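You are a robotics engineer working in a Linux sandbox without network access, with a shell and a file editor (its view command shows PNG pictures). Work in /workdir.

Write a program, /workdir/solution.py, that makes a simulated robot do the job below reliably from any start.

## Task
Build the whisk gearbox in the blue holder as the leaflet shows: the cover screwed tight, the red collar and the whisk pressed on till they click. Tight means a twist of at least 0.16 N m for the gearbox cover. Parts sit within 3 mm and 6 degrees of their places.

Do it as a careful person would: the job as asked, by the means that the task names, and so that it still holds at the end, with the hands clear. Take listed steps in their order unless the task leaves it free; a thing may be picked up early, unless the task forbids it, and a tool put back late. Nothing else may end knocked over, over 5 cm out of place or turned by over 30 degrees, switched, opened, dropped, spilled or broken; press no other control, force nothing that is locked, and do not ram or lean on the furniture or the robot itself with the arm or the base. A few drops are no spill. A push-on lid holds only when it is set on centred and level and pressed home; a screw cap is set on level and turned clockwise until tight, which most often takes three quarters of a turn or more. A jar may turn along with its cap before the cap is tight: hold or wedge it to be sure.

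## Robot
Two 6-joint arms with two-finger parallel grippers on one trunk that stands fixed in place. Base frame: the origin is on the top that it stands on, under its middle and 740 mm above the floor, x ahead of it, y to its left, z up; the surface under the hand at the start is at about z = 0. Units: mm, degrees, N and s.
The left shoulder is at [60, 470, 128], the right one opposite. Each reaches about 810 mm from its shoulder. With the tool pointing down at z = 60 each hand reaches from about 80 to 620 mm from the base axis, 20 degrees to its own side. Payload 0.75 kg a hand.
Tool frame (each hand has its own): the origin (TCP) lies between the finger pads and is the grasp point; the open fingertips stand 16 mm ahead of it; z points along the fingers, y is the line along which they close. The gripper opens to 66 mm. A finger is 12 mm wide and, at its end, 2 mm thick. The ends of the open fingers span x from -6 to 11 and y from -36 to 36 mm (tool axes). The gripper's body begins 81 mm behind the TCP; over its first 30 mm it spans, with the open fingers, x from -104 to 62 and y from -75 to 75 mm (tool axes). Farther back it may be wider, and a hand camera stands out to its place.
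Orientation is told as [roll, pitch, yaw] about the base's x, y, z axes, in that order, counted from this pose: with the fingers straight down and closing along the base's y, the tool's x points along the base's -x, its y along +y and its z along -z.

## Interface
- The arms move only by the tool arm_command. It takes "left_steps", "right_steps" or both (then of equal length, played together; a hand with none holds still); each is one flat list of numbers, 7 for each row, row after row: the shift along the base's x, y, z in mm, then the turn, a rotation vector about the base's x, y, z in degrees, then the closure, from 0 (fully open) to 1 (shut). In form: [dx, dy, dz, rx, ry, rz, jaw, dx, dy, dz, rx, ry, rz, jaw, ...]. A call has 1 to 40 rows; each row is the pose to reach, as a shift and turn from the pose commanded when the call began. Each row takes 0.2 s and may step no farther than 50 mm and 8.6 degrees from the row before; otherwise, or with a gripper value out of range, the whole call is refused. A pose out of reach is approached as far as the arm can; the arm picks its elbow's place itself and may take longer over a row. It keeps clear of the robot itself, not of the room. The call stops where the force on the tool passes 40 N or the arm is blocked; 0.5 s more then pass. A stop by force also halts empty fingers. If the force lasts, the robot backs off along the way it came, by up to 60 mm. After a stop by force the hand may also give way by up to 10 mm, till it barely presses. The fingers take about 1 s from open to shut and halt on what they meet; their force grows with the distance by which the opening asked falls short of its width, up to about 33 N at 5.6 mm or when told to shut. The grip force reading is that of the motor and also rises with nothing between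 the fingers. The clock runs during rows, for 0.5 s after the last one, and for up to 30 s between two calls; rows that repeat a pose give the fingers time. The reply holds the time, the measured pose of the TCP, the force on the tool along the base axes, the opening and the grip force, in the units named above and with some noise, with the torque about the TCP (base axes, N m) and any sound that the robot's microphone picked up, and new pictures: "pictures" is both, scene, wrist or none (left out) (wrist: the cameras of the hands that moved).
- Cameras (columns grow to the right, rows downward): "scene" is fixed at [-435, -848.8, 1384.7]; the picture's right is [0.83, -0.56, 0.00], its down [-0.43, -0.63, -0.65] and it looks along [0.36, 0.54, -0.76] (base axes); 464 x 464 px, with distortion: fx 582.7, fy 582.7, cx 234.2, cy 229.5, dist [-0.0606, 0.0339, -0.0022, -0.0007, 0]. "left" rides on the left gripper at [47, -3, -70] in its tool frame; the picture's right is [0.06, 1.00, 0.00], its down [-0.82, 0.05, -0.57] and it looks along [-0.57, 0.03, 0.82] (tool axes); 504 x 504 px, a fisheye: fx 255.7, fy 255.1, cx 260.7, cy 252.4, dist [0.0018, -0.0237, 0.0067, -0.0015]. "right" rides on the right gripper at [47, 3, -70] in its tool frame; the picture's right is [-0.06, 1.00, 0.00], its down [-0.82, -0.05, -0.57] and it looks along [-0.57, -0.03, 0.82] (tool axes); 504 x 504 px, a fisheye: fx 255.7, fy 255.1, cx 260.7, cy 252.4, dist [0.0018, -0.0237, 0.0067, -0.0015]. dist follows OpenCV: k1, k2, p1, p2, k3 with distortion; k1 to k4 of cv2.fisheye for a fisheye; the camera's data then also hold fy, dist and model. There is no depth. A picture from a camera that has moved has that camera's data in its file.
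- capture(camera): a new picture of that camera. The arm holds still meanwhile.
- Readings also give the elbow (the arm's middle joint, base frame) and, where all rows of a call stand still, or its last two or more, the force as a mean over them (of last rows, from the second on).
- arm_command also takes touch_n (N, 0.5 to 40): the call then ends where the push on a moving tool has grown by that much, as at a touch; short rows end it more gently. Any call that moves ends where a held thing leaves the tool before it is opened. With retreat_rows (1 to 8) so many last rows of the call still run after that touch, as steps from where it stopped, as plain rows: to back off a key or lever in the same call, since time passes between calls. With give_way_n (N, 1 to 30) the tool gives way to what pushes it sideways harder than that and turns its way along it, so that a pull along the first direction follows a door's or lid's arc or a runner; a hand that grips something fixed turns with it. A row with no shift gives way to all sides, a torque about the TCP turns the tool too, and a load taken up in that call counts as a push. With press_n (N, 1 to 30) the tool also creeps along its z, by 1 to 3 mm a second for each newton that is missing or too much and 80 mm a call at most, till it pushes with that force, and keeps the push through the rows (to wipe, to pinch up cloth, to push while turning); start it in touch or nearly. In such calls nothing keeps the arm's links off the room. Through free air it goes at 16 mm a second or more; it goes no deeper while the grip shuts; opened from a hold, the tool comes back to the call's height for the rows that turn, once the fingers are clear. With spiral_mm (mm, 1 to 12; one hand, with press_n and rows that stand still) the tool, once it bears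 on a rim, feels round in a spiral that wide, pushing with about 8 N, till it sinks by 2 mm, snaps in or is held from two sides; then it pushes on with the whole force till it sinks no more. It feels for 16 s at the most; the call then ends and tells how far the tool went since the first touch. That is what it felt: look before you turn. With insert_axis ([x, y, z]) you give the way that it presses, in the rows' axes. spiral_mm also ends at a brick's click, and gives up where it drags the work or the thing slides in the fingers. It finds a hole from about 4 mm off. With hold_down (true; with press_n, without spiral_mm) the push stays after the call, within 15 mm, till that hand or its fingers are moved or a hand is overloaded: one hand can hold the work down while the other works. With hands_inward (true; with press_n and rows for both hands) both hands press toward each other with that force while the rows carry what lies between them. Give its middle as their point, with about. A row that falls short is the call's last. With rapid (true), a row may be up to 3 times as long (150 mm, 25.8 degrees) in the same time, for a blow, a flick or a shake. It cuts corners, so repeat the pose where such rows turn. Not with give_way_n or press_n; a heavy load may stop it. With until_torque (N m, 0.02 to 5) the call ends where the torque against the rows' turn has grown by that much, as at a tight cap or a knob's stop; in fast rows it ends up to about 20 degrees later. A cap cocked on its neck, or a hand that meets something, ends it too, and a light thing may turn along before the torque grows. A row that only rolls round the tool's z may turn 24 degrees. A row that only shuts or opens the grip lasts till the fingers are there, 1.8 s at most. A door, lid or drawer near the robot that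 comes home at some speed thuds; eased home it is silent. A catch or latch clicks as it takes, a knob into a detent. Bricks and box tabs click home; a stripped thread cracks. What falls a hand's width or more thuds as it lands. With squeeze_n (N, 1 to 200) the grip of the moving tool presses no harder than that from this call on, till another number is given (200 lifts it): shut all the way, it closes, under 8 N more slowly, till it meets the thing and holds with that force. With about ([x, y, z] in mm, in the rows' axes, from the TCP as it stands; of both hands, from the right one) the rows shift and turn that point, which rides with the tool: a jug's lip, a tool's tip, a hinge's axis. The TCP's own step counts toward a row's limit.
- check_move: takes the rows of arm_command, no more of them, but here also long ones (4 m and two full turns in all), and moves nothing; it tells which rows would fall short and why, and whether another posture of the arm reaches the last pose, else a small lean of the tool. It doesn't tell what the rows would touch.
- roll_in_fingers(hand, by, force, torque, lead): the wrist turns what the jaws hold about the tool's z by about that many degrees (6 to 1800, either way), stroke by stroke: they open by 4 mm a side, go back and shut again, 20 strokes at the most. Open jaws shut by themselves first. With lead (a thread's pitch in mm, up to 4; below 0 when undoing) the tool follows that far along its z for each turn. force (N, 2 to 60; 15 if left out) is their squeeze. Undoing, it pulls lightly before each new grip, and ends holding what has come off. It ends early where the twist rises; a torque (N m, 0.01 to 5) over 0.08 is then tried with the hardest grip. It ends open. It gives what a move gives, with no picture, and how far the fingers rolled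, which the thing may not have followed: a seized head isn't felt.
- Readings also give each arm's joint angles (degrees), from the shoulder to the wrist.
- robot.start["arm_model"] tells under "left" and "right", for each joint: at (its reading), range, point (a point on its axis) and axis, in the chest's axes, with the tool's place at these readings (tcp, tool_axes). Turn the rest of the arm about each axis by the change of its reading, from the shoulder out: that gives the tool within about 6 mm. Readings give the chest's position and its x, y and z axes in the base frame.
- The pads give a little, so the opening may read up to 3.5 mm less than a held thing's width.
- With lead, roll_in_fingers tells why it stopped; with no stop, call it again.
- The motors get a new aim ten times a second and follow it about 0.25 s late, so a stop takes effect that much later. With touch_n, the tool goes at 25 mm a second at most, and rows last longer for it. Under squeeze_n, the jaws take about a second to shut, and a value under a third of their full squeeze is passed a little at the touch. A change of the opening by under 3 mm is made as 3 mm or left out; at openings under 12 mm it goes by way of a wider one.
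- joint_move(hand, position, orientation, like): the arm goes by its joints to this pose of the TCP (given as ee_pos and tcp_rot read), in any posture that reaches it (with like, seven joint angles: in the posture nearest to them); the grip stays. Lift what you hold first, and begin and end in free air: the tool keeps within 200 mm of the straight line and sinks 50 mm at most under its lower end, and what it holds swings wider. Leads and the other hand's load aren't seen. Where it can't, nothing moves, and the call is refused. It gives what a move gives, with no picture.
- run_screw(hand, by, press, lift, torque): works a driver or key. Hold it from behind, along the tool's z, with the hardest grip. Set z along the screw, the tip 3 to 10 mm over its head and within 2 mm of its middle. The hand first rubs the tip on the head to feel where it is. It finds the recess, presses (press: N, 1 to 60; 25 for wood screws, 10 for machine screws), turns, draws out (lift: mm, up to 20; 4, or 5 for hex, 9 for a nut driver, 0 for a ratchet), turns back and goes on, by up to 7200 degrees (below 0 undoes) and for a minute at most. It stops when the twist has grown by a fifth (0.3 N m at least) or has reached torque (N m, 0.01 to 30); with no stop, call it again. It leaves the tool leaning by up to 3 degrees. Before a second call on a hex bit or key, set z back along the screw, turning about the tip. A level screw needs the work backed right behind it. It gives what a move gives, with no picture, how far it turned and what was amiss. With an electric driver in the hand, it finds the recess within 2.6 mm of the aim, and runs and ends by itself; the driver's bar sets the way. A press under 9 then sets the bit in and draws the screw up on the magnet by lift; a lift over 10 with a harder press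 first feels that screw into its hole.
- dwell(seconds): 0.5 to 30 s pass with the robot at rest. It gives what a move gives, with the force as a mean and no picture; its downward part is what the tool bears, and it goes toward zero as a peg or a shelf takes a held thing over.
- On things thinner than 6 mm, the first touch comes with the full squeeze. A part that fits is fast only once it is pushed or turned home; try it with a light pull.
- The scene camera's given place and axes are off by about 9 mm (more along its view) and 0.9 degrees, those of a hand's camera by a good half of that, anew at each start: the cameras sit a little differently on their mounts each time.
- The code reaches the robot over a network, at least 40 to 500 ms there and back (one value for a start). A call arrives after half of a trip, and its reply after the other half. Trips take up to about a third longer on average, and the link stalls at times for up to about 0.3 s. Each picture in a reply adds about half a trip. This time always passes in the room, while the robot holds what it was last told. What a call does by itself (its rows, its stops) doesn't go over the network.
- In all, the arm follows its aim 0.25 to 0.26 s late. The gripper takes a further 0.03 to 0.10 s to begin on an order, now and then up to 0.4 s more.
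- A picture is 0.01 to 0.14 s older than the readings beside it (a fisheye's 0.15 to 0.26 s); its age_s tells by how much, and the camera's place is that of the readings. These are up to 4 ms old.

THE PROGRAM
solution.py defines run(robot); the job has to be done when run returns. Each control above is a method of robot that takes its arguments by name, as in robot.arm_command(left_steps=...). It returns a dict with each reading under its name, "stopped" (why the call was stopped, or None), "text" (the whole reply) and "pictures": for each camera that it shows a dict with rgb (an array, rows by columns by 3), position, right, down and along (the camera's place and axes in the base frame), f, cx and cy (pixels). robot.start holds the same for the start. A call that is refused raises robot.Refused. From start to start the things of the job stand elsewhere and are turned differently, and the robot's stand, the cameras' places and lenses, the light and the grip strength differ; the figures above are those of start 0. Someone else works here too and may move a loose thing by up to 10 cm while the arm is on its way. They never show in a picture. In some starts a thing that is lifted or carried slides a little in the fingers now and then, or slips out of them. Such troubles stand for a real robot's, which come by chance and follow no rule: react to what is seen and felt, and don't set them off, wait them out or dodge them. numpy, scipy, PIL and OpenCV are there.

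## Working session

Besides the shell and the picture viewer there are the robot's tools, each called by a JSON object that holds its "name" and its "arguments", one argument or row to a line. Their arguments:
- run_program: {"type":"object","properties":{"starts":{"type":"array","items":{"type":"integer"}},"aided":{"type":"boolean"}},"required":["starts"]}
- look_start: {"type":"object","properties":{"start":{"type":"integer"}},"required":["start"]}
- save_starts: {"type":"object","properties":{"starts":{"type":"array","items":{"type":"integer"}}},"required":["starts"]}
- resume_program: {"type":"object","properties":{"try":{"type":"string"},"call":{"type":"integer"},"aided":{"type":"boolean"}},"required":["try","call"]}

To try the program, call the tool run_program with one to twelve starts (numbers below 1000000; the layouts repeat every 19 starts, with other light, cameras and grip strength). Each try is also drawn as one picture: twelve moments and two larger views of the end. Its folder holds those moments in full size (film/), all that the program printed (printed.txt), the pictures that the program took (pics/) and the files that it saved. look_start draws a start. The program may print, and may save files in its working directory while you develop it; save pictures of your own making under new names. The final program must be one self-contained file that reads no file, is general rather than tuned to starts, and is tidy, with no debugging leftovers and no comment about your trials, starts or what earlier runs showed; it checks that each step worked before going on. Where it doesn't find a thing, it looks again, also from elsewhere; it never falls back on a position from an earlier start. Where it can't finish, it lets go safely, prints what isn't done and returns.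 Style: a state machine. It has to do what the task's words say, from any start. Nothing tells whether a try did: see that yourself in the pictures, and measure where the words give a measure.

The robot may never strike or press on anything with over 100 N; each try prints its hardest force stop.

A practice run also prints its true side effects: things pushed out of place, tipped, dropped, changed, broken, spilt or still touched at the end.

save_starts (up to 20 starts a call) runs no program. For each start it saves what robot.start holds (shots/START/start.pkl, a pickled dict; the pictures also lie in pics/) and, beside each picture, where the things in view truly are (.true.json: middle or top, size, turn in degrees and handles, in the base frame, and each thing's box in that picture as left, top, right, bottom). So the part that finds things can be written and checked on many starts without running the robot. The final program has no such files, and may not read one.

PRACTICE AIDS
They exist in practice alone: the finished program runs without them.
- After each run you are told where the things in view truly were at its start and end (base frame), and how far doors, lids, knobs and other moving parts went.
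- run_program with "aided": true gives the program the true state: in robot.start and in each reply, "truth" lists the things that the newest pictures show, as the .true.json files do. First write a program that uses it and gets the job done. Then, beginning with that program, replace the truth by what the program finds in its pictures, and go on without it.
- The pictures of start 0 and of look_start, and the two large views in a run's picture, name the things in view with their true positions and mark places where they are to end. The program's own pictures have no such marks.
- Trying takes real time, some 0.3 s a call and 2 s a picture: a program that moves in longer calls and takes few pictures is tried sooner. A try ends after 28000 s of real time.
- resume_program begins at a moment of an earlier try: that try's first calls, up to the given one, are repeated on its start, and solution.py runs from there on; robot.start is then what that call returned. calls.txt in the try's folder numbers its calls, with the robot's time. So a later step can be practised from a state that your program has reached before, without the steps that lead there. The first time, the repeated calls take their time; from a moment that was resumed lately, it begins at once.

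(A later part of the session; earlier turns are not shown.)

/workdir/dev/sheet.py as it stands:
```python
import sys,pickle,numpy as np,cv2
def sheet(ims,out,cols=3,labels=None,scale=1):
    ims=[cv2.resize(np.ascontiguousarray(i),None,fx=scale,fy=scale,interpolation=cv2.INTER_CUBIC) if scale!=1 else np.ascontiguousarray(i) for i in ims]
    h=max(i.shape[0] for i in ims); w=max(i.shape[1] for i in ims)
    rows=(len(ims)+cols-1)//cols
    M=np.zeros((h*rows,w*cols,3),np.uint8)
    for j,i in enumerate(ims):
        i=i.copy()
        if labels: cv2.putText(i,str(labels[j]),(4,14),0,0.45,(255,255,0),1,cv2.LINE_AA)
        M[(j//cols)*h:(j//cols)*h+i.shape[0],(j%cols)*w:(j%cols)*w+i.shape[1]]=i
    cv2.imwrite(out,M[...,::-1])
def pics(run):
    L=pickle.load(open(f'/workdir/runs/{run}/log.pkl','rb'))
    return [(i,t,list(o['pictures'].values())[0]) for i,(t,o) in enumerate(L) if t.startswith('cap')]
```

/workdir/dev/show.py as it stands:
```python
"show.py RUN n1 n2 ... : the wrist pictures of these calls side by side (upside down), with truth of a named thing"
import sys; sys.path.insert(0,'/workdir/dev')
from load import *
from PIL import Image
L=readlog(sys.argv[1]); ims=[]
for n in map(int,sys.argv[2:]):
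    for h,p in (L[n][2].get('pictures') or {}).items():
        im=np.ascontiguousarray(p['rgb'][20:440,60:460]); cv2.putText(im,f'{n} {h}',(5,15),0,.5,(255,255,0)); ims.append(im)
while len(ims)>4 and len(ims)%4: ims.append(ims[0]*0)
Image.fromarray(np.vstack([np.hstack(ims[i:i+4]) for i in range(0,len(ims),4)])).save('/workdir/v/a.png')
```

```bash
cd /workdir; for s in 102 110; do echo $s; head -24 runs/037_start$s/out.txt | cut -c1-250; done; echo 106; head -22 runs/037_start106/out.txt | cut -c1-330; echo 111; sed -n '/wire whisk/,$p' runs/037_start111/out.txt | head -22 | cut -c1-330
```

```text
102
  20 t  70.3 survey     [('white p', [234, 233, 4]), ('white p', [234, 298, 4]), ('yellow ', [211, -173, 4]), ('black p', [296, 233, 4]), ('black p', [296, 298, 4]), ('nose co', [358, 168, 4]), ('gearbox', [230, -307, 4]), ('spindle', [358, 233, 4]),
     cpu 52
  24 t 100.9 approach   brass pinion l op 30.0 F[ 2.  -2.4  2.2] lean38 at[289.6  61.6   0.5] presence0.67 
  25 t 103.0 close_in   brass pinion l op 30.0 F[ 11.5 -11.4  -3.4] lean38 at[290.7  61.2  -0. ] presence0.66 
32 TROUBLE in grasp the fingers shut to 0 mm on the brass pinion
  34 t 116.7 back_off   brass pinion l op  0.0 F[-8.8  9.2  0.2]  
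  34 t 116.7 approach   brass pinion l op  0.0 F[-8.8  9.2  0.2] lean38 at[290.7  61.2  -0. ]  
  36 t 122.2 search     [('white p', [234, 233, 4]), ('white p', [234, 298, 4]), ('yellow ', [211, -173, 4]), ('black p', [296, 233, 4]), ('black p', [296, 298, 4]), ('nose co', [358, 168, 4]), ('gearbox', [230, -307, 4]), ('spindle', [289, -228, 4])
  40 t 133.9 inspect    brass pinion r op 66.1 F[-0.1 -0.7  2.6] presence0.59 
44 TROUBLE in approach the brass pinion is not where it was seen presence0.00 NO
  45 t 151.7 back_off   brass pinion l op 17.5 F[ 0.6 -0.4  3.1]  
  45 t 151.7 approach   brass pinion l op 17.5 F[ 0.6 -0.4  3.1] lean18 at[291.7  57.3   5.2] lying-89  
  49 t 161.7 search     [('white p', [234, 233, 4]), ('white p', [234, 298, 4]), ('yellow ', [211, -173, 4]), ('black p', [296, 233, 4]), ('black p', [296, 298, 4]), ('nose co', [358, 168, 4]), ('gearbox', [230, -307, 4]), ('spindle', [289, -228, 4])
  51 t 168.7 inspect    brass pinion r op 66.1 F[2.2 3.1 3.4] presence0.63 
55 TROUBLE in approach the brass pinion is not where it was seen presence0.00 NO
  56 t 185.9 back_off   brass pinion l op 17.5 F[ 0.7 -0.4  3.1]  
  56 t 185.9 approach   brass pinion l op 17.5 F[ 0.7 -0.4  3.1] lean28 at[291.4  56.9   5.6] lying-91  
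  58 t 192.3 search     [('white p', [234, 233, 4]), ('white p', [234, 298, 4]), ('yellow ', [211, -173, 4]), ('black p', [296, 233, 4]), ('black p', [296, 298, 4]), ('nose co', [358, 168, 4]), ('gearbox', [230, -307, 4]), ('spindle', [289, -228, 4])
  60 t 197.9 inspect    brass pinion l op 65.7 F[ 0.8 -1.8  3.1] presence0.39 
  62 t 209.3 approach   brass pinion l op 30.0 F[ 1.3 -0.7  2.7] lean38 at[291.9  41.8  18. ] lying-90 presence0.27 
  63 t 211.4 close_in   brass pinion l op 30.0 F[ 11.4 -13.   -3.1] lean38 at[291.9  41.8  18. ] lying-90 presence0.18 NO 
70 TROUBLE in grasp the fingers shut to 8 mm on the brass pinion
  74 t 229.0 back_off   brass pinion l op 16.7 F[-4.   3.8  0.1]  
  74 t 229.0 approach   brass pinion l op 16.7 F[-4.   3.8  0.1] lean38 at[291.9  41.8  18. ] lying-90  
110
  20 t  63.4 survey     [('white p', [117, 262, 4]), ('white p', [128, 198, 4]), ('yellow ', [234, -244, 4]), ('white p', [140, 133, 4]), ('black p', [203, 145, 4]), ('brass p', [146, -40, 0]), ('black p', [177, 273, 4]), ('nose co', [263, 158, 4]), 
     cpu 51
  22 t  90.1 approach   brass pinion r op 30.0 F[0.3 1.4 4. ] lean24 at[142.2 -45.1   0.7] presence0.89 
  23 t  92.1 close_in   brass pinion r op 30.0 F[ 4.3 11.9 -3.1] lean24 at[142.7 -45.4   1.3] presence0.81 
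25 TROUBLE in grasp the fingers shut to 0 mm on the brass pinion
  27 t  98.4 back_off   brass pinion r op  0.0 F[-0.4  0.5 -5.6]  
  27 t  98.4 approach   brass pinion r op  0.0 F[-0.4  0.5 -5.6] lean25 at[142.7 -45.4   1.3]  
  29 t 101.1 search     [('white p', [117, 262, 4]), ('white p', [128, 198, 4]), ('yellow ', [234, -244, 4]), ('white p', [140, 133, 4]), ('black p', [203, 145, 4]), ('black p', [177, 273, 4]), ('nose co', [263, 158, 4]), ('black p', [189, 209, 4]), 
  33 t 115.2 inspect    brass pinion l op 66.1 F[ 1.4 -1.9  3.6] presence0.76 
33 TROUBLE in approach no hand can take the brass pinion
  34 t 122.2 back_off   brass pinion l op 66.1 F[0.1 0.6 2.7]  
  34 t 122.2 approach   brass pinion l op 66.1 F[0.1 0.6 2.7] lean15 at[137.9 -45.1   5.1] lying-43  
  36 t 125.1 search     [('white p', [117, 262, 4]), ('white p', [128, 198, 4]), ('yellow ', [234, -244, 4]), ('white p', [140, 133, 4]), ('black p', [203, 145, 4]), ('black p', [177, 273, 4]), ('nose co', [263, 158, 4]), ('black p', [189, 209, 4]), 
  38 t 131.3 inspect    brass pinion l op 66.1 F[ 1.6 -2.9  4.3] presence0.45 
38 TROUBLE in approach no hand can take the brass pinion
  39 t 137.8 back_off   brass pinion l op 66.1 F[ 1.3 -0.5  2.7]  
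  39 t 137.8 approach   brass pinion l op 66.1 F[ 1.3 -0.5  2.7] lean15 at[141.6 -43.1   7.1] lying-51  
  43 t 149.3 search     [('white p', [117, 262, 4]), ('white p', [128, 198, 4]), ('yellow ', [234, -244, 4]), ('white p', [140, 133, 4]), ('black p', [203, 145, 4]), ('black p', [177, 273, 4]), ('nose co', [263, 158, 4]), ('black p', [189, 209, 4]), 
  47 t 162.4 inspect    brass pinion l op 66.1 F[ 1.  -2.3  2.9] presence0.35 
51 TROUBLE in approach the brass pinion is not where it was seen presence0.05 NO
  52 t 181.7 back_off   brass pinion r op 18.5 F[0.3 0.5 3.6]  
  52 t 181.7 approach   brass pinion r op 18.5 F[0.3 0.5 3.6] lean28 at[136.4 -45.7   6.2] lying-38  
  56 t 193.8 search     [('white p', [117, 262, 4]), ('white p', [128, 198, 4]), ('yellow ', [234, -244, 4]), ('white p', [140, 133, 4]), ('black p', [203, 145, 4]), ('black p', [177, 273, 4]), ('nose co', [263, 158, 4]), ('black p', [189, 209, 4]), 
  58 t 199.1 inspect    brass pinion l op 66.1 F[ 1.3 -3.5  3.9] presence0.47 
106
  20 t  70.6 survey     [('white p', [218, 258, 4]), ('white p', [220, 323, 4]), ('white p', [215, 190, 4]), ('nose co', [341, 189, 4]), ('yellow ', [253, -165, 4]), ('black p', [282, 321, 4]), ('black p', [280, 256, 4]), ('gearbox', [346, -265, 4]), ('brass p', [102, -11, 0]), ('black p', [277, 188, 4]), ('pin dec', [252, -265,
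     cpu 54
  24 t 101.7 approach   wire whisk   l op 30.9 F[ 1.5 -1.9  3.4] lean54 at[329.7 -31.6   6.6] presence0.40 
  25 t 104.1 close_in   wire whisk   l op 30.9 F[-1.   1.6  2.4] lean54 at[328.1 -32.9   6.2] presence0.47 
  27 t 107.0 grasp      wire whisk   l op 12.1 F[ 2.  -2.3  4.1] lean54 held[26.3 -0.2 27.2] INDIRECT  
  33 t 124.2 put_down   wire whisk   l op 27.2 F[-0.1  0.4 -5.7] lean27 at[ 45.8 105.    4.5] lying0  
  37 t 135.7 approach   brass pinion r op 30.0 F[0.2 0.4 3.1] lean37 at[ 97.3 -10.1   0.3] presence0.75 
  38 t 137.9 close_in   brass pinion r op 30.0 F[-0.6 -3.9  2.4] lean38 at[ 97.6 -10.6   0.6] presence0.69 
  40 t 141.2 grasp      brass pinion r op  9.9 F[-1.8 -5.5  2.2] lean37 held[-2.4  0.1 25.9]  
  42 t 145.9 carry      brass pinion r op 10.1 F[1.4 1.9 2.5] lean37 miss[ 0.5 -0.  15.8] held[-2.4  0.1 25.9] tilt0.5  
  43 t 147.7 aim        brass pinion r op 10.1 F[1.1 0.8 2.2] miss[-0.7 -0.1  5.1] held[-1.9  0.1 25.2] tilt0.4  
  44 t 149.8 land       brass pinion r op 10.1 F[1.8 1.4 2.4] miss[ 0.1 -0.1 -4.5] held[-1.9  0.1 25.2] tilt0.2  
  47 t 154.8 release    brass pinion r op 16.1 F[ -8.9 -11.5   0. ] bras[0.  0.1 0. ]fit1.00 showing0.76 
  51 t 163.7 approach   white planet l op 31.2 F[ 1.8 -0.8  3.5] lean12 at[214.3 193.3   4. ] presence0.99 
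  52 t 165.7 close_in   white planet l op 31.2 F[ 0.9 -0.8  3.6] lean12 at[214.8 193.4   4. ] presence0.95 
54 TROUBLE in grasp the fingers shut to 0 mm on the white planet gear
  56 t 172.2 back_off   white planet l op  0.0 F[-0.4 -0.1 -6. ]  
  58 t 177.7 approach   white planet l op 30.9 F[ 0.8 -1.6  3.8] lean12 at[215.3 258.2   4. ] presence0.97 
  59 t 179.6 close_in   white planet l op 30.9 F[ 0.2 -1.8  3.7] lean12 at[215.5 258.3   4. ] presence0.96 
61 TROUBLE in grasp the fingers shut to 0 mm on the white planet gear
  63 t 186.1 back_off   white planet l op  0.0 F[ 0.7  0.2 -5. ]  
65 TROUBLE in approach the white planet gear is not where it was seen presence0.00 NO
111
  72 t 208.2 approach   wire whisk   r op 31.1 F[-4.3 -7.   1.1] lean24 at[ 393.8 -181.    27.4] lying134 presence0.57 
  73 t 211.2 close_in   wire whisk   r op 31.1 F[0.9 1.7 3.6] lean23 at[ 393.8 -181.2   27.1] lying134 presence0.48 
  75 t 214.8 grasp      wire whisk   r op 12.4 F[-1.5 -2.3  2.7] lean22 held[31.3 -0.2 19.1] INDIRECT  
  82 t 234.8 put_down   wire whisk   r op 27.6 F[-0.2  0.  -6. ] lean11 at[ 392.9 -224.4    4.5] lying-60  
  84 t 244.8 approach   white planet r op 31.5 F[0.9 1.1 4. ] lean12 at[ 394.2 -163.7   -0. ] presence0.07 
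  85 t 246.9 close_in   white planet r op 31.5 F[-5.5 -4.5  0.2] lean12 at[ 394.2 -163.7   -0. ] presence0.05 NO 
91 TROUBLE in grasp the fingers shut to 0 mm on the white planet gear
  93 t 257.6 back_off   white planet r op  0.0 F[-0.5 -0.4 -5.8]  
  93 t 257.6 approach   white planet r op  0.0 F[-0.5 -0.4 -5.8] lean12 at[ 394.2 -163.7   -0. ]  
  95 t 260.4 search     [('gearbox', [327, -372, 4]), ('black p', [205, 124, 4]), ('nose co', [266, 114, 4]), ('yellow ', [207, -303, 4]), ('black p', [226, 251, 4]), ('black p', [216, 187, 4]), ('pin dec', [236, -399, 4]), ('spindle', [278, 177, 4]), ('spindle', [299, -276, 4]), ('wire wh', [393, -224, 5]), ('white p', [226, -1
97 TROUBLE in approach the white planet gear is not where it was seen presence0.22 NO
  98 t 269.9 back_off   white planet r op 31.1 F[ 3.6  5.4 -0.6]  
  98 t 269.9 approach   white planet r op 31.1 F[ 3.6  5.4 -0.6] lean24 at[ 225.8 -150.7    6. ]  
 100 t 274.3 search     [('gearbox', [327, -372, 4]), ('black p', [205, 124, 4]), ('nose co', [266, 114, 4]), ('yellow ', [207, -303, 4]), ('black p', [226, 251, 4]), ('black p', [216, 187, 4]), ('pin dec', [236, -399, 4]), ('spindle', [278, 177, 4]), ('spindle', [299, -276, 4]), ('wire wh', [393, -224, 5]), ('white p', [217, -1
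 102 t 282.9 approach   white planet r op 31.1 F[1.5 1.3 3.8] lean12 at[ 221.4 -146.2    6. ] presence0.39 
 103 t 285.0 close_in   white planet r op 31.1 F[-0.5  1.3  4.3] lean12 at[ 221.4 -146.2    6. ] presence0.04 NO 
105 TROUBLE in grasp the fingers shut to 0 mm on the white planet gear
 107 t 291.5 back_off   white planet r op  0.0 F[-0.1  0.8 -6.4]  
 107 t 291.5 approach   white planet r op  0.0 F[-0.1  0.8 -6.4] lean11 at[ 221.4 -146.2    6. ]  
 109 t 294.5 search     [('gearbox', [327, -372, 4]), ('black p', [205, 124, 4]), ('nose co', [266, 114, 4]), ('yellow ', [207, -303, 4]), ('black p', [226, 251, 4]), ('black p', [216, 187, 4]), ('pin dec', [236, -399, 4]), ('spindle', [278, 177, 4]), ('spindle', [299, -276, 4]), ('wire wh', [393, -224, 5]), ('white p', [139, -2
 111 t 303.5 approach   white planet r op 30.6 F[0.2 1.  3.9] lean12 at[ 141.  -272.1   17. ] presence0.54 
 112 t 305.6 close_in   white planet r op 30.6 F[1.6 1.8 4.2] lean12 at[ 140.9 -272.4   17. ] presence0.53 
```

```bash
cd /workdir; python dev/show.py 037_start106 51 52 54 59 61 73 80 81; cp v/a.png v/b.png;  python dev/show.py 037_start102 24 25 32 34; cp v/a.png v/c.png; python dev/show.py 037_start110 22 23 25 27; sed -n '/^5[0-6] /p' runs/037_start106/moves.txt | cut -c1-220;  sed -n '/^\(2[3-9]\|3[0-4]\) /p' runs/037_start102/moves.txt | cut -c1-220; sed -n '/^\(2[2-7]\) /p' runs/037_start110/moves.txt | cut -c1-220
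```

```text
51 l 10 goal [228.2 190.3  49.3] err [-0.7 -0.8  2.8 -0.2 -0.  -0.3] F [ 1.8 -0.8  3.5] op 31.2 q [ 54.7   8.5 114.4   5.4  63.   49.4]  
52 l 4 goal [224.  193.3  33.7] err [-0.2 -0.4  1.2 -0.  -0.2 -0.3] F [ 0.9 -0.8  3.6] op 31.2 q [ 54.9   9.2 116.9   5.1  59.8  49.5]  
53 l 4 goal [222.1 193.4  21.9] err [ 0.4 -0.   0.7 -0.2 -0.2  0.2] F [ 2.  -0.6  3.3] op 31.2 q [ 55.   10.4 118.2   5.5  57.2  49.3]  
56 l 6 goal [226.  194.2  46.2] err [-0.8  0.8 -2.7  0.2  0.4 -0. ] F [-0.4 -0.1 -6. ] op 0.0 q [ 54.3   8.3 116.3   5.2  61.8  49.4]  
24 l 13 goal [314.8  65.4  44.8] err [ 1.1 -0.7 -1.4  0.3 -0.3  0.4] F [ 2.  -2.4  2.2] op 30.0 q [46.1 49.  57.1 29.4 99.7 45.3]  
25 l 3 goal [309.9  61.6  32.7] err [ 0.4  0.4 -1.8  0.6 -0.1  0.2] F [ 11.5 -11.4  -3.4] op 30.0 q [47.1 48.4 59.5 30.1 97.7 45.3]  
26 l 3 goal [303.5  61.2  22.8] err [ 2.9  0.9  2.2 -0.  -0.3  0.3] F [ 13.2 -11.8  -1.9] op 30.0 q [47.4 47.8 61.8 30.4 95.7 44.4]  
27 l 1 goal [303.5  61.2  22.8] err [ 2.8  0.8  1.9 -0.5 -0.1  0.5] F [2.  0.8 6.5] op 30.0 q [47.2 47.6 62.3 30.8 95.3 44.1]  
28 l 1 goal [303.5  61.2  22.8] err [ 2.8  0.8  2.1 -0.2 -0.4  0.3] F [-6.2  7.4  4.2] op 30.0 q [47.4 47.7 62.  30.4 95.5 44.2]  
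29 l 1 goal [303.5  61.2  22.8] err [ 2.8  0.8  1.9 -0.2  0.   0.3] F [0.8 0.8 7. ] op 30.0 q [47.3 47.9 61.8 30.7 95.7 44.2]  
30 l 1 goal [303.5  61.2  22.8] err [ 2.8  0.8  1.9 -0.2  0.   0.2] F [ 9.7 -6.  11.9] op 30.0 q [47.3 47.9 61.8 30.7 95.8 44.2]  
31 l 1 goal [303.5  61.2  22.8] err [ 2.8  0.8  1.9 -0.3  0.   0.3] F [ 7.2 -3.6 11.8] op 30.0 q [47.3 47.9 61.9 30.8 95.7 44.1]  
34 l 6 goal [323.1  59.8  44.2] err [-8.3 -1.4 -5.5  0.6  0.1 -1. ] F [-8.8  9.2  0.2] op 0.0 q [47.  48.7 57.2 30.5 99.1 45.6]  
22 r 16 goal [160.5 -39.8  54.5] err [ 1.4 -0.7 -0.9 -0.6  0.4  0.2] F [0.3 1.4 4. ] op 30.0 q [  67.8   29.1   85.    21.2   78.  -120.4]  
23 r 4 goal [149.7 -45.1  40.6] err [ 1.2 -0.4 -2.  -0.7  0.3 -0.1] F [ 4.3 11.9 -3.1] op 30.0 q [  68.8   28.8   88.7   21.7   74.4 -120.5]  
24 r 3 goal [145.3 -45.4  30.2] err [ 0.3 -0.5  0.  -0.   0.  -0.1] F [3.3 6.5 0.3] op 30.0 q [  69.4   28.8   90.4   22.1   71.9 -121. ]  
27 r 6 goal [154.6 -46.2  53.6] err [-2.3 -1.  -0.9 -0.2  0.4  0.4] F [-0.4  0.5 -5.6] op 0.0 q [  68.5   27.5   88.1   21.7   76.3 -120.9]  
```

View /workdir/v/b.png

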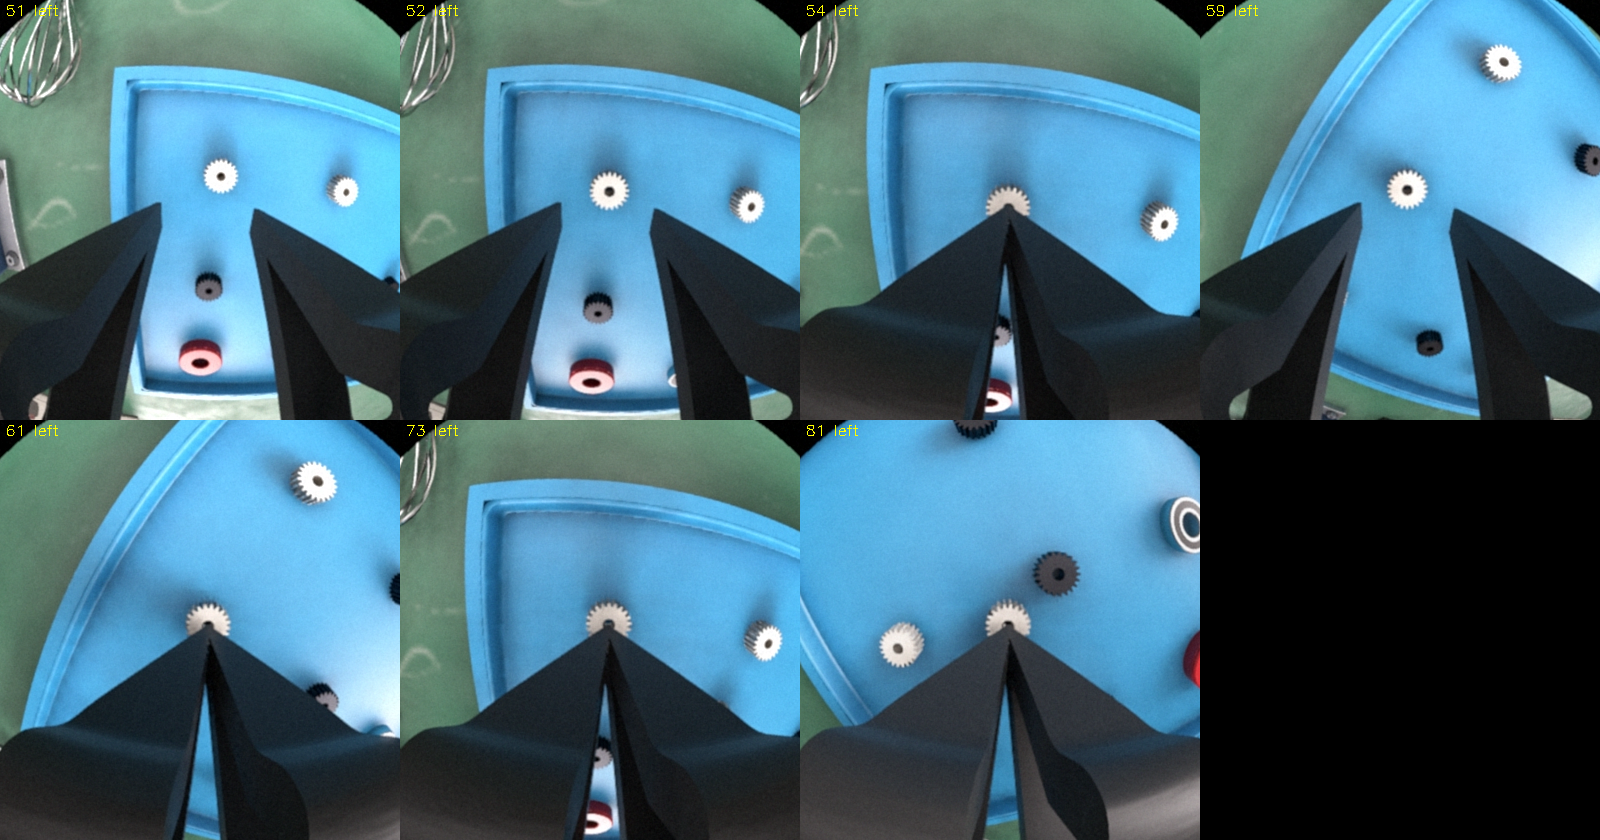

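View /workdir/v/c.png

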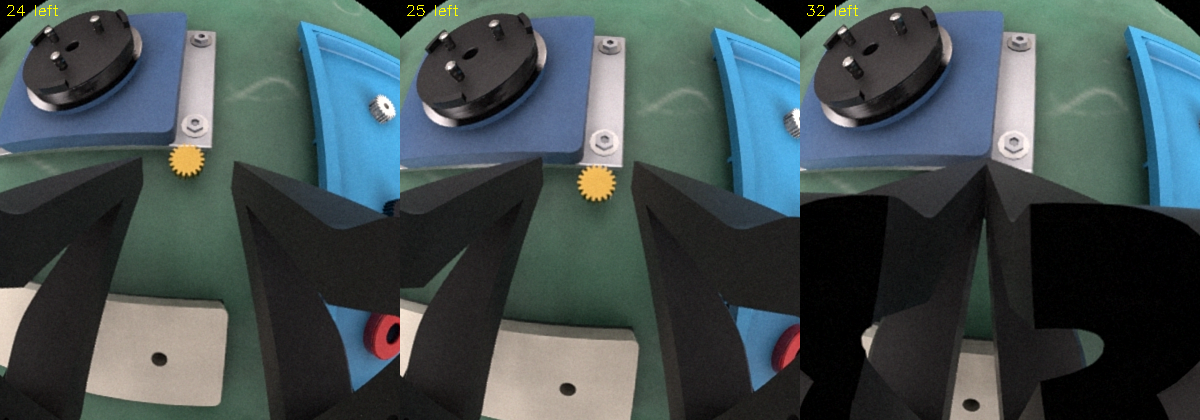

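View /workdir/v/a.png

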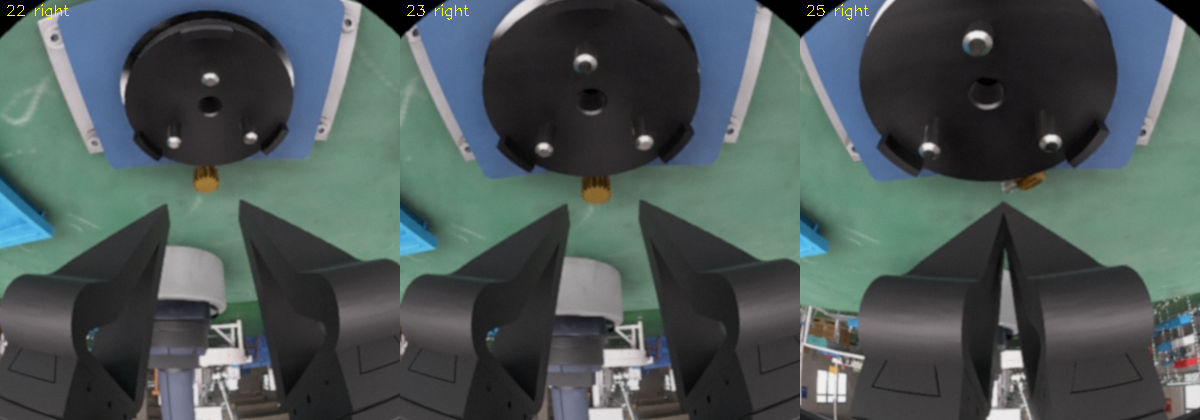

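```bash
cd /workdir; cat src/30_calibration.py
```

```text
# ---------------------------------------------------------------- fixtures and calibration

class Fixture:
    """A thing that stays in its place and whose edges show where a camera is.

    looks: how it looks from above, as boxes (kind of colour, half x, half y), each painted over the last.
    """

    def __init__(self, belief, half, top, colour, looks):
        self.belief, self.half, self.top, self.looks = belief, np.array(half), top, looks
        self.rim = Edges.rectangle(*half, top, colour, 20, 7)
        self.slot = belief.allot([100.0, 100.0, 100.0])
        self.known = False

    @property
    def pose(self):
        x, y, yaw = self.belief.mean[self.slot]
        return Pose([x, y, 0], turn(yaw * Z))

    def put(self, pose):
        self.belief.reset(self.slot, [*pose.p[:2], heading(pose.R[:, 0])], [40.0, 40.0, 10.0])
        self.known = True

    def covers(self, points, margin=0.0):
        return self.known & (np.abs(self.pose.inverse()(points)[..., :2]) < self.half + margin).all(-1)


class Box(Fixture):
    """A tray, or the block for the whisk; floor is the height at which things lie on it."""

    def __init__(self, belief, half, top, floor, colour, looks):
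        super().__init__(belief, half, top, colour, looks)
        self.floor, self.colour = floor, colour

    def coarse(self, view):
        """The view in which to seek the edges from afar: only what stands out from the bench shows."""
        return view.showing(-60 * greenness(view.smooth)[..., None] * self.colour / (self.colour @ self.colour))

    def edges(self, eye):
        rim = self.rim.placed(self.pose)
        return rim[(rim.wall_seen(eye) < 0) & (length(rim.points - eye) < 460)]

    def obstacles(self):
        if self.floor == self.top:
            return [Obstacle(self.pose, self.top, self.half)]
        return [Obstacle(self.pose + self.pose.R[:, axis] * side * (self.half[axis] - 3), self.top,
                         np.where(np.arange(2) == axis, 4, self.half)) for axis in (0, 1) for side in (1, -1)]


class Holder(Fixture):
    """The blue block on its plate, with the gear base; built holds the radius and top of what stands on that."""

    PLATE, PLATE_TOP = np.array([37.5, 61.45]), 6.0
    DRUM_RADIUS, DRUM_TOP = 25.65, 36.0
    PINS = 12.6 * towards([0, 120, 240])
    SCREWS = np.array([[x, y, 6.0] for x in (-27, 27) for y in (-54, 54)])

    def __init__(self, belief):
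        looks = [('bare', 66, 52), (None, 50, 70), ('blue', 33, 41), (None, 32, 32), ('dark', 15, 15)]
        super().__init__(belief, (38.1, 45.95), 20.0, BLUE, looks)
        self.floor = self.top
        plate = Edges.rectangle(*self.PLATE, self.PLATE_TOP, RED + BRIGHT, 16, 3)
        self.plate = plate[np.abs(plate.points[:, 1]) > self.half[1] + 3]
        drum = Edges.circle(self.DRUM_RADIUS, self.DRUM_TOP, -BLUE - BRIGHT)
        self.drum = drum[np.abs(wrap(heading(drum.points), 120)) > 22]
        self.built = []

    def obstacles(self):
        return [Obstacle(self.pose, self.top, self.half), Obstacle(self.pose, self.PLATE_TOP, self.PLATE),
                Obstacle(self.pose, 27, radius=30), Obstacle(self.pose, self.DRUM_TOP, radius=self.DRUM_RADIUS),
                *(Obstacle(Pose(self.pose(pin)), 46, radius=2) for pin in self.PINS)]

    def coarse(self, view):
        """The view in which to seek the edges from afar: light and shade are taken out."""
        return view.showing(100 * tint(view.smooth))

    def edges(self, eye):
        eye = self.pose.inverse()(eye)
        plate = self.plate[self.plate.wall_seen(eye) < 0.15]
        past_block = plate.points + (eye - plate.points) * (self.top - self.PLATE_TOP) / (eye[2] - self.PLATE_TOP)
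        plate = plate[np.abs(past_block[:, 1]) > self.half[1] + 2]
        edges = Edges.join(self.rim[self.rim.wall_seen(eye) < 0.01], plate)
        edges = edges[~behind_cylinder(edges.points, eye, np.zeros(3), 30.5, 27.0)]
        edges = edges[~behind_cylinder(edges.points, eye, np.zeros(3), self.DRUM_RADIUS + 1.5, self.DRUM_TOP + 3)]
        edges = Edges.join(edges, self.drum[self.drum.wall_seen(eye) < -0.15])
        for radius, top in self.built:
            edges = edges[~behind_cylinder(edges.points, eye, np.zeros(3), radius + 1.5, top)]
        return edges.placed(self.pose)


class Belief:
    """A Gaussian estimate of the arms' errors, the cameras' mounts and the fixtures' places."""

    def __init__(self):
        self.mean, self.spread = np.zeros(0), np.zeros((0, 0))

    def allot(self, deviations):
        slot = slice(len(self.mean), len(self.mean) + len(deviations))
        self.mean = np.pad(self.mean, (0, len(deviations)))
        self.spread = np.pad(self.spread, (0, len(deviations)))
        self.reset(slot, 0.0, deviations)
        return slot

    def reset(self, slot, mean, deviations):
        self.fade(slot, 0.0, deviations)
        self.mean[slot] = mean

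    def saved(self):
        return self.mean.copy(), self.spread.copy()

    def restore(self, saved):
        self.mean, self.spread = saved[0].copy(), saved[1].copy()

    def loosen(self, slot, deviations):
        self.spread[slot, slot] += np.diag(np.square(deviations))

    def fade(self, slot, kept, deviations):
        """Lets these values drift back towards zero, keeping a share of what was known."""
        self.mean[slot] *= kept
        self.spread[slot, :] *= kept
        self.spread[:, slot] *= kept
        self.spread[slot, slot] += np.diag(np.square(deviations)) * (1 - kept ** 2)

    def update(self, measure, reaches):
        """Takes in one picture; measure(reach) gives slopes, distances and weights at the present mean."""
        start, knowledge = self.mean.copy(), np.linalg.inv(self.spread)
        for reach in reaches:
            slope, distance, weight = measure(reach)
            total = knowledge + slope.T @ (slope * weight[:, None])
            self.mean += np.linalg.solve(total, slope.T @ (weight * distance) - knowledge @ (self.mean - start))
        self.spread = np.linalg.inv(total)


class Eye:
    """An arm's hand camera, and what its pictures have told about that arm's errors."""

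    WANDER = np.array([0.08, 0.2, 0.2, 0.25, 0.25, 0.2])

    def __init__(self, belief, chain, picture, tool):
        self.belief, self.chain = belief, chain
        self.offset = belief.allot([2.5] * 6)
        self.wander = belief.allot(self.WANDER)
        self.mount = belief.allot([6.0] * 3 + [0.5] * 3)
        axes = np.array([picture['right'], picture['down'], picture['along']]).T
        self.told_mount = tool.inverse() @ Pose(picture['position'], turn(turn_vector(axes)))
        self.gains = first_balance(picture['rgb'])
        self.last_joints = np.zeros(6)

    def memory(self, joints):
        """The share of the error seen in the last picture that still holds at these joint angles."""
        return np.exp(-length(joints - self.last_joints) / 60)

    def bias(self, joints):
        """True joint angles less read ones."""
        return self.belief.mean[self.offset] + self.memory(joints) * self.belief.mean[self.wander]

    def in_tool(self):
        return self.told_mount.moved(self.belief.mean[self.mount])

    def fit_fingers(self, picture, opening):
        """Finds the camera's place on the hand from the outline of the empty fingers."""
        view, outline = View(picture, self.in_tool(), self.gains), []
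        for side in (1, -1):
            corners = ((FINGER_OUTLINE + opening / 2 * Y) * [1, side, 1])
            for start, end, count in zip(corners, corners[1:], (14, 5, 20)):
                ends = (start, end)[::side]
                outline.append(Edges.line(*ends, -BRIGHT, count, 0.1 * length(end - start)))
        outline = Edges.join(*outline)

        def measure(reach):
            view.pose = self.in_tool()
            distance, slope, found = view.match(outline, reach, 15)
            slopes = np.zeros((len(outline), len(self.belief.mean)))
            slopes[:, self.mount] = -np.hstack([slope, np.cross(outline.points - view.pose.p, slope) * RAD])
            return slopes, distance, edge_weights(distance, found, reach)

        self.belief.update(measure, (25, 20, 15, 10, 6, 4, 3, 2, 2))

    def place(self, view):
        """Gives the view the pose that is now believed."""
        view.tool = self.chain.forward(view.joints + self.bias(view.joints))
        view.pose = view.tool @ self.in_tool()

    def view(self, picture, joints, opening):
        view = View(picture, self.in_tool(), self.gains)
        finger = np.vstack([FINGER_OUTLINE, FINGER_ROOT]) + opening / 2 * Y
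        finger = np.linspace(finger, np.roll(finger, 1, 0), 5).reshape(-1, 3)
        for side in (1, -1):
            view.cover(finger * [1, side, 1])
        view.eye, view.joints, view.matched = self, joints, {}
        self.place(view)
        return view

    def learn(self, view, fixtures, hints, load):
        """Fits the fixtures in a view, leaving out those that do not fit.

        hints: roughly the pixels of some fixtures' rims; load: points in the tool frame that hide them.
        """
        self.belief.fade(self.wander, 0.95 * self.memory(view.joints), self.WANDER)
        self.last_joints = view.joints
        fixtures, before, free = list(fixtures), self.belief.saved(), view.clear.copy()
        if load is not None:
            view.cover(view.tool(load))
        coarse = {fixture: fixture.coarse(view) for fixture in fixtures}

        def measure(reach):
            tool, points, axes = self.chain.links(view.joints + self.bias(view.joints))
            view.pose = tool @ self.in_tool()
            by_joint = np.vstack([np.cross(axes, view.pose.p - points).T * RAD, axes.T])
            rows, view.matched = [(np.zeros((0, len(self.belief.mean))), np.zeros(0), np.zeros(0))], {}
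            for fixture in fixtures:
                edges = view.visible(fixture.edges(view.pose.p))
                if reach > 15 and fixture in hints:
                    edges = fixture.rim.placed(fixture.pose)
                    pixels, across, slope = view.crossing(edges)
                    distance, found = dot(hints[fixture] - pixels, across), np.ones(len(edges), bool)
                elif reach <= 15 and len(edges) >= 12:
                    coarse[fixture].pose = view.pose
                    distance, slope, found = (coarse[fixture] if reach > 3 else view).match(edges, reach)
                else:
                    continue
                by_camera = -np.hstack([slope, np.cross(edges.points - view.pose.p, slope) * RAD])
                slopes = np.zeros((len(edges), len(self.belief.mean)))
                slopes[:, self.offset] = slopes[:, self.wander] = by_camera @ by_joint
                slopes[:, self.mount] = by_camera @ np.kron(np.eye(2), tool.R)
                slopes[:, fixture.slot] = np.c_[slope[:, :2], np.cross(edges.points - fixture.pose.p, slope)[:, 2] * RAD]
                rows.append((slopes, distance, edge_weights(distance, found, reach)))
                view.matched[fixture] = (found & (np.abs(distance) < 1)).mean(), len(edges)
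            return tuple(np.concatenate(column) for column in zip(*rows))

        while True:
            self.belief.update(measure, (40, 30, 20, 15, 10, 6, 4, 3, 2, 2)[0 if hints else 4:])
            worst = min(view.matched, key=view.matched.get, default=None)
            if worst is None or view.matched[worst][0] > 0.6:
                break
            fixtures.remove(worst)
            self.belief.restore(before)
        view.clear = free
        self.place(view)
```

```bash
cd /workdir; cat src/20_camera.py; cat dev/load.py; ls runs/037_start106 | head -20; ls runs/037_start106/pics | head
```

```text
# ---------------------------------------------------------------- pictures and edges

BRIGHT = np.array([1.0, 1.0, 1.0]) / 3
RED = np.array([1.0, -0.5, -0.5])
GREEN = np.array([-0.5, 1.0, -0.5])
BLUE = np.array([-0.5, -0.5, 1.0])
ANY = np.zeros(3)
BENCH = np.array([112.5, 150.0, 131.5])

# Corners of a finger's outline in the tool frame, y counted from half the opening.
FINGER_OUTLINE = np.array([[14.79, 15.85, -15], [9.21, 0.16, 16], [-1.02, -0.04, 15.23], [-21.27, 5.72, -40]])
FINGER_ROOT = np.array([[-29, 7, -62], [-29, 70, -62], [30, 70, -55], [21, 33, -45]])


class Edges:
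    """Points on edges, each with its tangent and the colour by which its left side stands out."""

    def __init__(self, points, tangents, colour):
        self.points, self.tangents = points, tangents
        self.colour = np.broadcast_to(colour, points.shape)

    @staticmethod
    def circle(radius, z, colour, count=48, centre=(0.0, 0.0)):
        angles = (np.arange(count) + 0.5) * 360 / count
        return Edges(radius * towards(angles) + [centre[0], centre[1], z], towards(angles + 90), colour)

    @staticmethod
    def line(start, end, colour, count, trim=0.0):
        start, end = np.array(start, float), np.array(end, float)
        along = unit(end - start)
        steps = np.linspace(trim, length(end - start) - trim, count)
        return Edges(start + steps[:, None] * along, np.tile(along, (count, 1)), colour)

    @staticmethod
    def rectangle(half_x, half_y, z, colour, count, trim):
        corners = np.array([[1, -1, 1], [1, 1, 1], [-1, 1, 1], [-1, -1, 1]]) * [half_x, half_y, z]
        return Edges.join(*(Edges.line(corners[k - 1], corners[k], colour, count, trim) for k in range(4)))

    @staticmethod
    def join(*many):
        return Edges(*(np.vstack([getattr(e, name) for e in many]) for name in ('points', 'tangents', 'colour')))

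    def __getitem__(self, chosen):
        return Edges(self.points[chosen], self.tangents[chosen], self.colour[chosen])

    def __len__(self):
        return len(self.points)

    def placed(self, pose):
        return Edges(pose(self.points), self.tangents @ pose.R.T, self.colour)

    def wall_seen(self, eye):
        """The sine of the angle under which the wall below each edge point is seen; below 0 it is hidden."""
        return dot(np.cross(self.tangents, Z), unit(eye - self.points))


def behind_cylinder(points, eye, centre, radius, top):
    """Which points an upright cylinder hides from the eye."""
    way = eye - points
    flat, offset = way[:, :2], points[:, :2] - centre[:2]
    limit = np.clip((top - points[:, 2]) / np.maximum(way[:, 2], 1e-6), 0, 1)
    nearest = np.clip(-dot(offset, flat) / (dot(flat, flat) + 1e-9), 0, limit)
    return (length(offset + flat * nearest[:, None]) < radius) & (limit > 0)


def tint(rgb):
    """Colour without its brightness: each channel's logarithm less their mean."""
    logarithm = np.log(rgb.astype(np.float32) + 8)
    return logarithm - logarithm.mean(-1, keepdims=True)


def greenness(rgb):
    """1 on the bare bench, falling to 0 on anything that is not green."""
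    shade, bench = tint(rgb), tint(BENCH)
    return np.clip(((shade[..., 1:2] - shade[..., ::2]) / (bench[1] - bench[::2])).min(-1), 0, 1)


def white_balance(rgb):
    """The gains that give the bench in a picture its standard colour."""
    colours = cv2.blur(rgb, (5, 5)).reshape(-1, 3).astype(np.float32)
    bench = colours[(greenness(colours) > 0.2) & (colours[:, 1] > 70) & (colours[:, 1] > 1.1 * colours[:, 0])]
    return BENCH / np.median(bench, 0) if len(bench) > 5000 else np.ones(3)


def first_balance(rgb):
    """The same for a picture of unknown cast that shows mostly the bench."""
    colours = cv2.blur(rgb, (5, 5)).reshape(-1, 3).astype(np.float32)
    red, green, blue = colours.T
    rough = BENCH / np.median(colours[(green > 50) & (green > 1.08 * red) & (blue < 1.15 * green)], 0)
    return rough * white_balance(rgb * rough)


def grain(rgb):
    """The products of an image's slopes down and across, scaled to reach 1 on any clear edge."""
    down, across = (cv2.Sobel(np.log(rgb + 30), cv2.CV_32F, k, 1 - k) for k in (0, 1))
    products = np.stack([dot(down, down), dot(down, across), dot(across, across)], -1)
    return products / (products[..., :1] + products[..., 2:] + 0.3)


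def grain_weights(tangents):
    """Weights for grain that reward an edge along these tangents, given down and across, and punish one athwart."""
    down, across = np.moveaxis(unit(tangents), -1, 0)
    return np.stack([across ** 2 - down ** 2 / 2, -3 * down * across, down ** 2 - across ** 2 / 2], -1)


class View:
    """One picture of a hand camera, with the camera's pose as far as it is known."""

    def __init__(self, picture, pose, gains):
        self.pose = pose
        self.rgb = (picture['rgb'] * gains).astype(np.float32)
        self.rgb *= white_balance(self.rgb)[1]
        self.smooth = cv2.GaussianBlur(self.rgb, (0, 0), 0.6)
        self.focal = np.array([picture['f'], picture['fy']])
        self.centre = np.array([picture['cx'], picture['cy']])
        self.lens = np.r_[picture['dist'][::-1], 1.0]
        rows, columns = np.mgrid[:self.rgb.shape[0], :self.rgb.shape[1]]
        inside = np.hypot(columns - self.centre[0], rows - self.centre[1]) < 1.07 * self.focal[0]
        inside &= rows < self.centre[1] + 0.72 * self.focal[1]
        self.clear = cv2.erode(inside.astype(np.uint8), np.ones((5, 5)), borderValue=0)

    def project(self, points):
        local = (points - self.pose.p) @ self.pose.R
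        radius = length(local[..., :2]) + 1e-9
        angle = np.minimum(np.arctan2(radius, local[..., 2]), 1.4)
        scale = angle * np.polyval(self.lens, angle ** 2) / radius
        return local[..., :2] * scale[..., None] * self.focal + self.centre

    def onto(self, point, height):
        """The point at this height on the line of sight through the given one."""
        sight = point - self.pose.p
        return point + sight * (height - point[2]) / sight[2]

    def showing(self, image):
        """This view with another image in place of its picture."""
        other = copy.copy(self)
        other.smooth = image.astype(np.float32)
        return other

    def blurred(self, blur):
        return self.showing(cv2.GaussianBlur(self.rgb, (0, 0), blur))

    def without(self, *hulls):
        """This view with what these hulls hide left out."""
        other = copy.copy(self)
        other.clear = self.clear.copy()
        for hull in hulls:
            other.cover(hull, 2)
        return other

    def cover(self, points, margin=4):
        """Marks the hull of these points as blocking the view."""
        hull = cv2.convexHull(np.round(self.project(points)).astype(np.int32))
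        cv2.fillConvexPoly(self.clear, hull, 0)
        cv2.polylines(self.clear, [hull], True, 0, 2 * margin)

    def is_clear(self, pixels):
        index = np.clip(np.round(pixels).astype(int), 0, np.array(self.clear.shape[::-1]) - 1)
        return self.clear[index[..., 1], index[..., 0]] > 0

    def colours(self, pixels):
        return cv2.remap(self.smooth, pixels.astype(np.float32), None, cv2.INTER_LINEAR, borderMode=cv2.BORDER_REPLICATE)

    def crossing(self, edges):
        """Each edge point's pixel, the way across its edge there, and how fast it goes that way as it moves."""
        pixels = self.project(edges.points)
        across = unit(self.project(edges.points + 0.05 * edges.tangents) - pixels)[:, ::-1] * [-1, 1]
        slope = np.stack([dot(self.project(edges.points + 0.05 * axis) - pixels, across) for axis in (X, Y, Z)], 1)
        return pixels, across, slope / 0.05

    def match(self, edges, reach, least=8.0):
        """Seeks each edge point across its edge, up to reach pixels away.

        Gives the distance to what was found in pixels, the slope as from crossing, and which points were found.
        """
        pixels, across, slope = self.crossing(edges)
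        along = across[:, ::-1] * [1, -1]
        steps = np.arange(-reach - 1.5, reach + 1.51, 0.5)
        track = pixels[:, None] + steps[:, None] * across[:, None]
        profile = sum(self.colours(track + side * along[:, None]) for side in (-1, 0, 1)) / 3
        change, steps = profile[:, :-4] - profile[:, 4:], steps[2:-2]
        strength = np.where(edges.colour.any(1)[:, None], dot(change, edges.colour[:, None]), length(change) / 1.7)
        peaks = (strength[:, 1:-1] >= strength[:, :-2]) & (strength[:, 1:-1] > strength[:, 2:])
        score = np.where(peaks, strength[:, 1:-1] * np.exp(-0.5 * (steps[1:-1] / reach) ** 2), 0)
        best = score.argmax(1) + 1
        before, peak, after = (strength[np.arange(len(best)), best + k] for k in (-1, 0, 1))
        distance = steps[best] + 0.25 * (before - after) / np.minimum(before - 2 * peak + after, -1e-6)
        found = (score.max(1) > 0) & (peak > least)
        return np.where(found, distance, 0.0), slope, found

    def contrast(self, edges, offsets):
        """How well the edges show when shifted by each of the offsets, from -1 to 1."""
        along = 1.5 * self.crossing(edges)[1][:, ::-1] * [1, -1]
        across, pixels = along[:, ::-1] * [-1, 1], self.project(edges.points + offsets[:, None])
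        change, drift = (self.colours(pixels - way) - self.colours(pixels + way) for way in (across, along))
        strength = np.where(edges.colour.any(1), dot(change, edges.colour), length(change) - 1.5 * length(drift))
        clear = self.is_clear(pixels)
        return (np.tanh(strength / 25) * clear).sum(1) / np.maximum(clear.sum(1), len(edges) / 2)

    def alignment(self, edges, offsets):
        """How well the picture's grain runs along the edges when shifted by each of the offsets, up to 1."""
        if not hasattr(self, 'grain'):
            self.grain = self.showing(cv2.GaussianBlur(grain(self.smooth), (0, 0), 1.2))
        tangents = self.project(edges.points + 0.05 * edges.tangents) - self.project(edges.points)
        pixels = self.project(edges.points + offsets[:, None])
        strength, clear = dot(self.grain.colours(pixels), grain_weights(tangents[:, ::-1])), self.is_clear(pixels)
        return (strength * clear).sum(1) / np.maximum(clear.sum(1), 0.6 * len(edges))

    def visible(self, edges):
        return edges[self.is_clear(self.project(edges.points))]


def edge_weights(distance, found, reach):
    """Weights of edge matches: wary while the search is wide, and deaf to outliers."""
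    noise = max(0.5, reach / 4)
    return found / noise ** 2 / (1 + (distance / noise) ** 2)
import glob,sys,pickle,os,json
sys.path.insert(0,'/workdir/dev')
for _f in sorted(glob.glob('/workdir/src/*.py')): exec(compile(open(_f).read(),_f,'exec'),globals())
from sheet import sheet
np.set_printoptions(precision=2,suppress=True,linewidth=200)
def u8(a): return np.clip(a,0,255).astype(np.uint8)
def draw(v,P,col=(255,255,0),sc=1,im=None,r=12):
    im=cv2.resize(u8(v.rgb),None,fx=sc,fy=sc,interpolation=cv2.INTER_CUBIC) if im is None else im
    if len(P):
        for u in v.project(np.asarray(P,float)): cv2.circle(im,tuple(int(k) for k in np.round(((u+.5)*sc-.5)*16)),r,col,-1,cv2.LINE_AA,4)
    return im
def rect(v,c,u,w,half,res,step=5,gamma=1):
    "rectified picture of the plane through c with axes u (right), w (up)"
    g=np.arange(-half,half,res); B,A=np.meshgrid(-g,g,indexing='ij')
    uv=v.project(np.array(c,float)+A[...,None]*u+B[...,None]*w).astype(np.float32)
    im=cv2.remap(u8(v.rgb),uv[...,0],uv[...,1],cv2.INTER_CUBIC); im=(255*(im/255.)**gamma).astype(np.uint8)
    if step:
        for x in np.arange(-(half//step)*step,half-res,step):
            k=int(round((x+half)/res)); col=(0,255,255) if x else (255,0,0); im[k,::6]=col; im[::6,k]=col
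    return im
def readlog(run):
    f=open(f'/workdir/runs/{run}/log.pkl','rb'); L=[]
    while True:
        try: L.append(pickle.load(f))
        except EOFError: return L
def told(s,h): return Pose(s[h+'_ee_pos'],tool_axes(*s[h+'_tcp_rot'][::-1]))
def joints_of(C,s,h): 
    q=np.array(s[h+'_joint angles'])[Chain.JOINTS]; e=C.solve(told(s,h),q); return q if e is None else e
def torques(C,s,h,q):
    p,P,A=C.links(q); return np.cross(A,(p.p-P)/1000)@np.array(s[h+'_force'])+A@np.array(s[h+'_wrist_torque'])
calls.txt
film
film.png
log.pkl
moves.txt
out.txt
pics
printed.txt
solution.py
state_101.pkl
state_102.pkl
state_104.pkl
state_106.pkl
state_108.pkl
state_109.pkl
state_111.pkl
state_113.pkl
state_115.pkl
state_117.pkl
state_118.pkl
000_left.json
000_left.png
000_right.json
000_right.png
000_scene.json
000_scene.png
003_left.json
003_left.png
005_right.json
005_right.png
```

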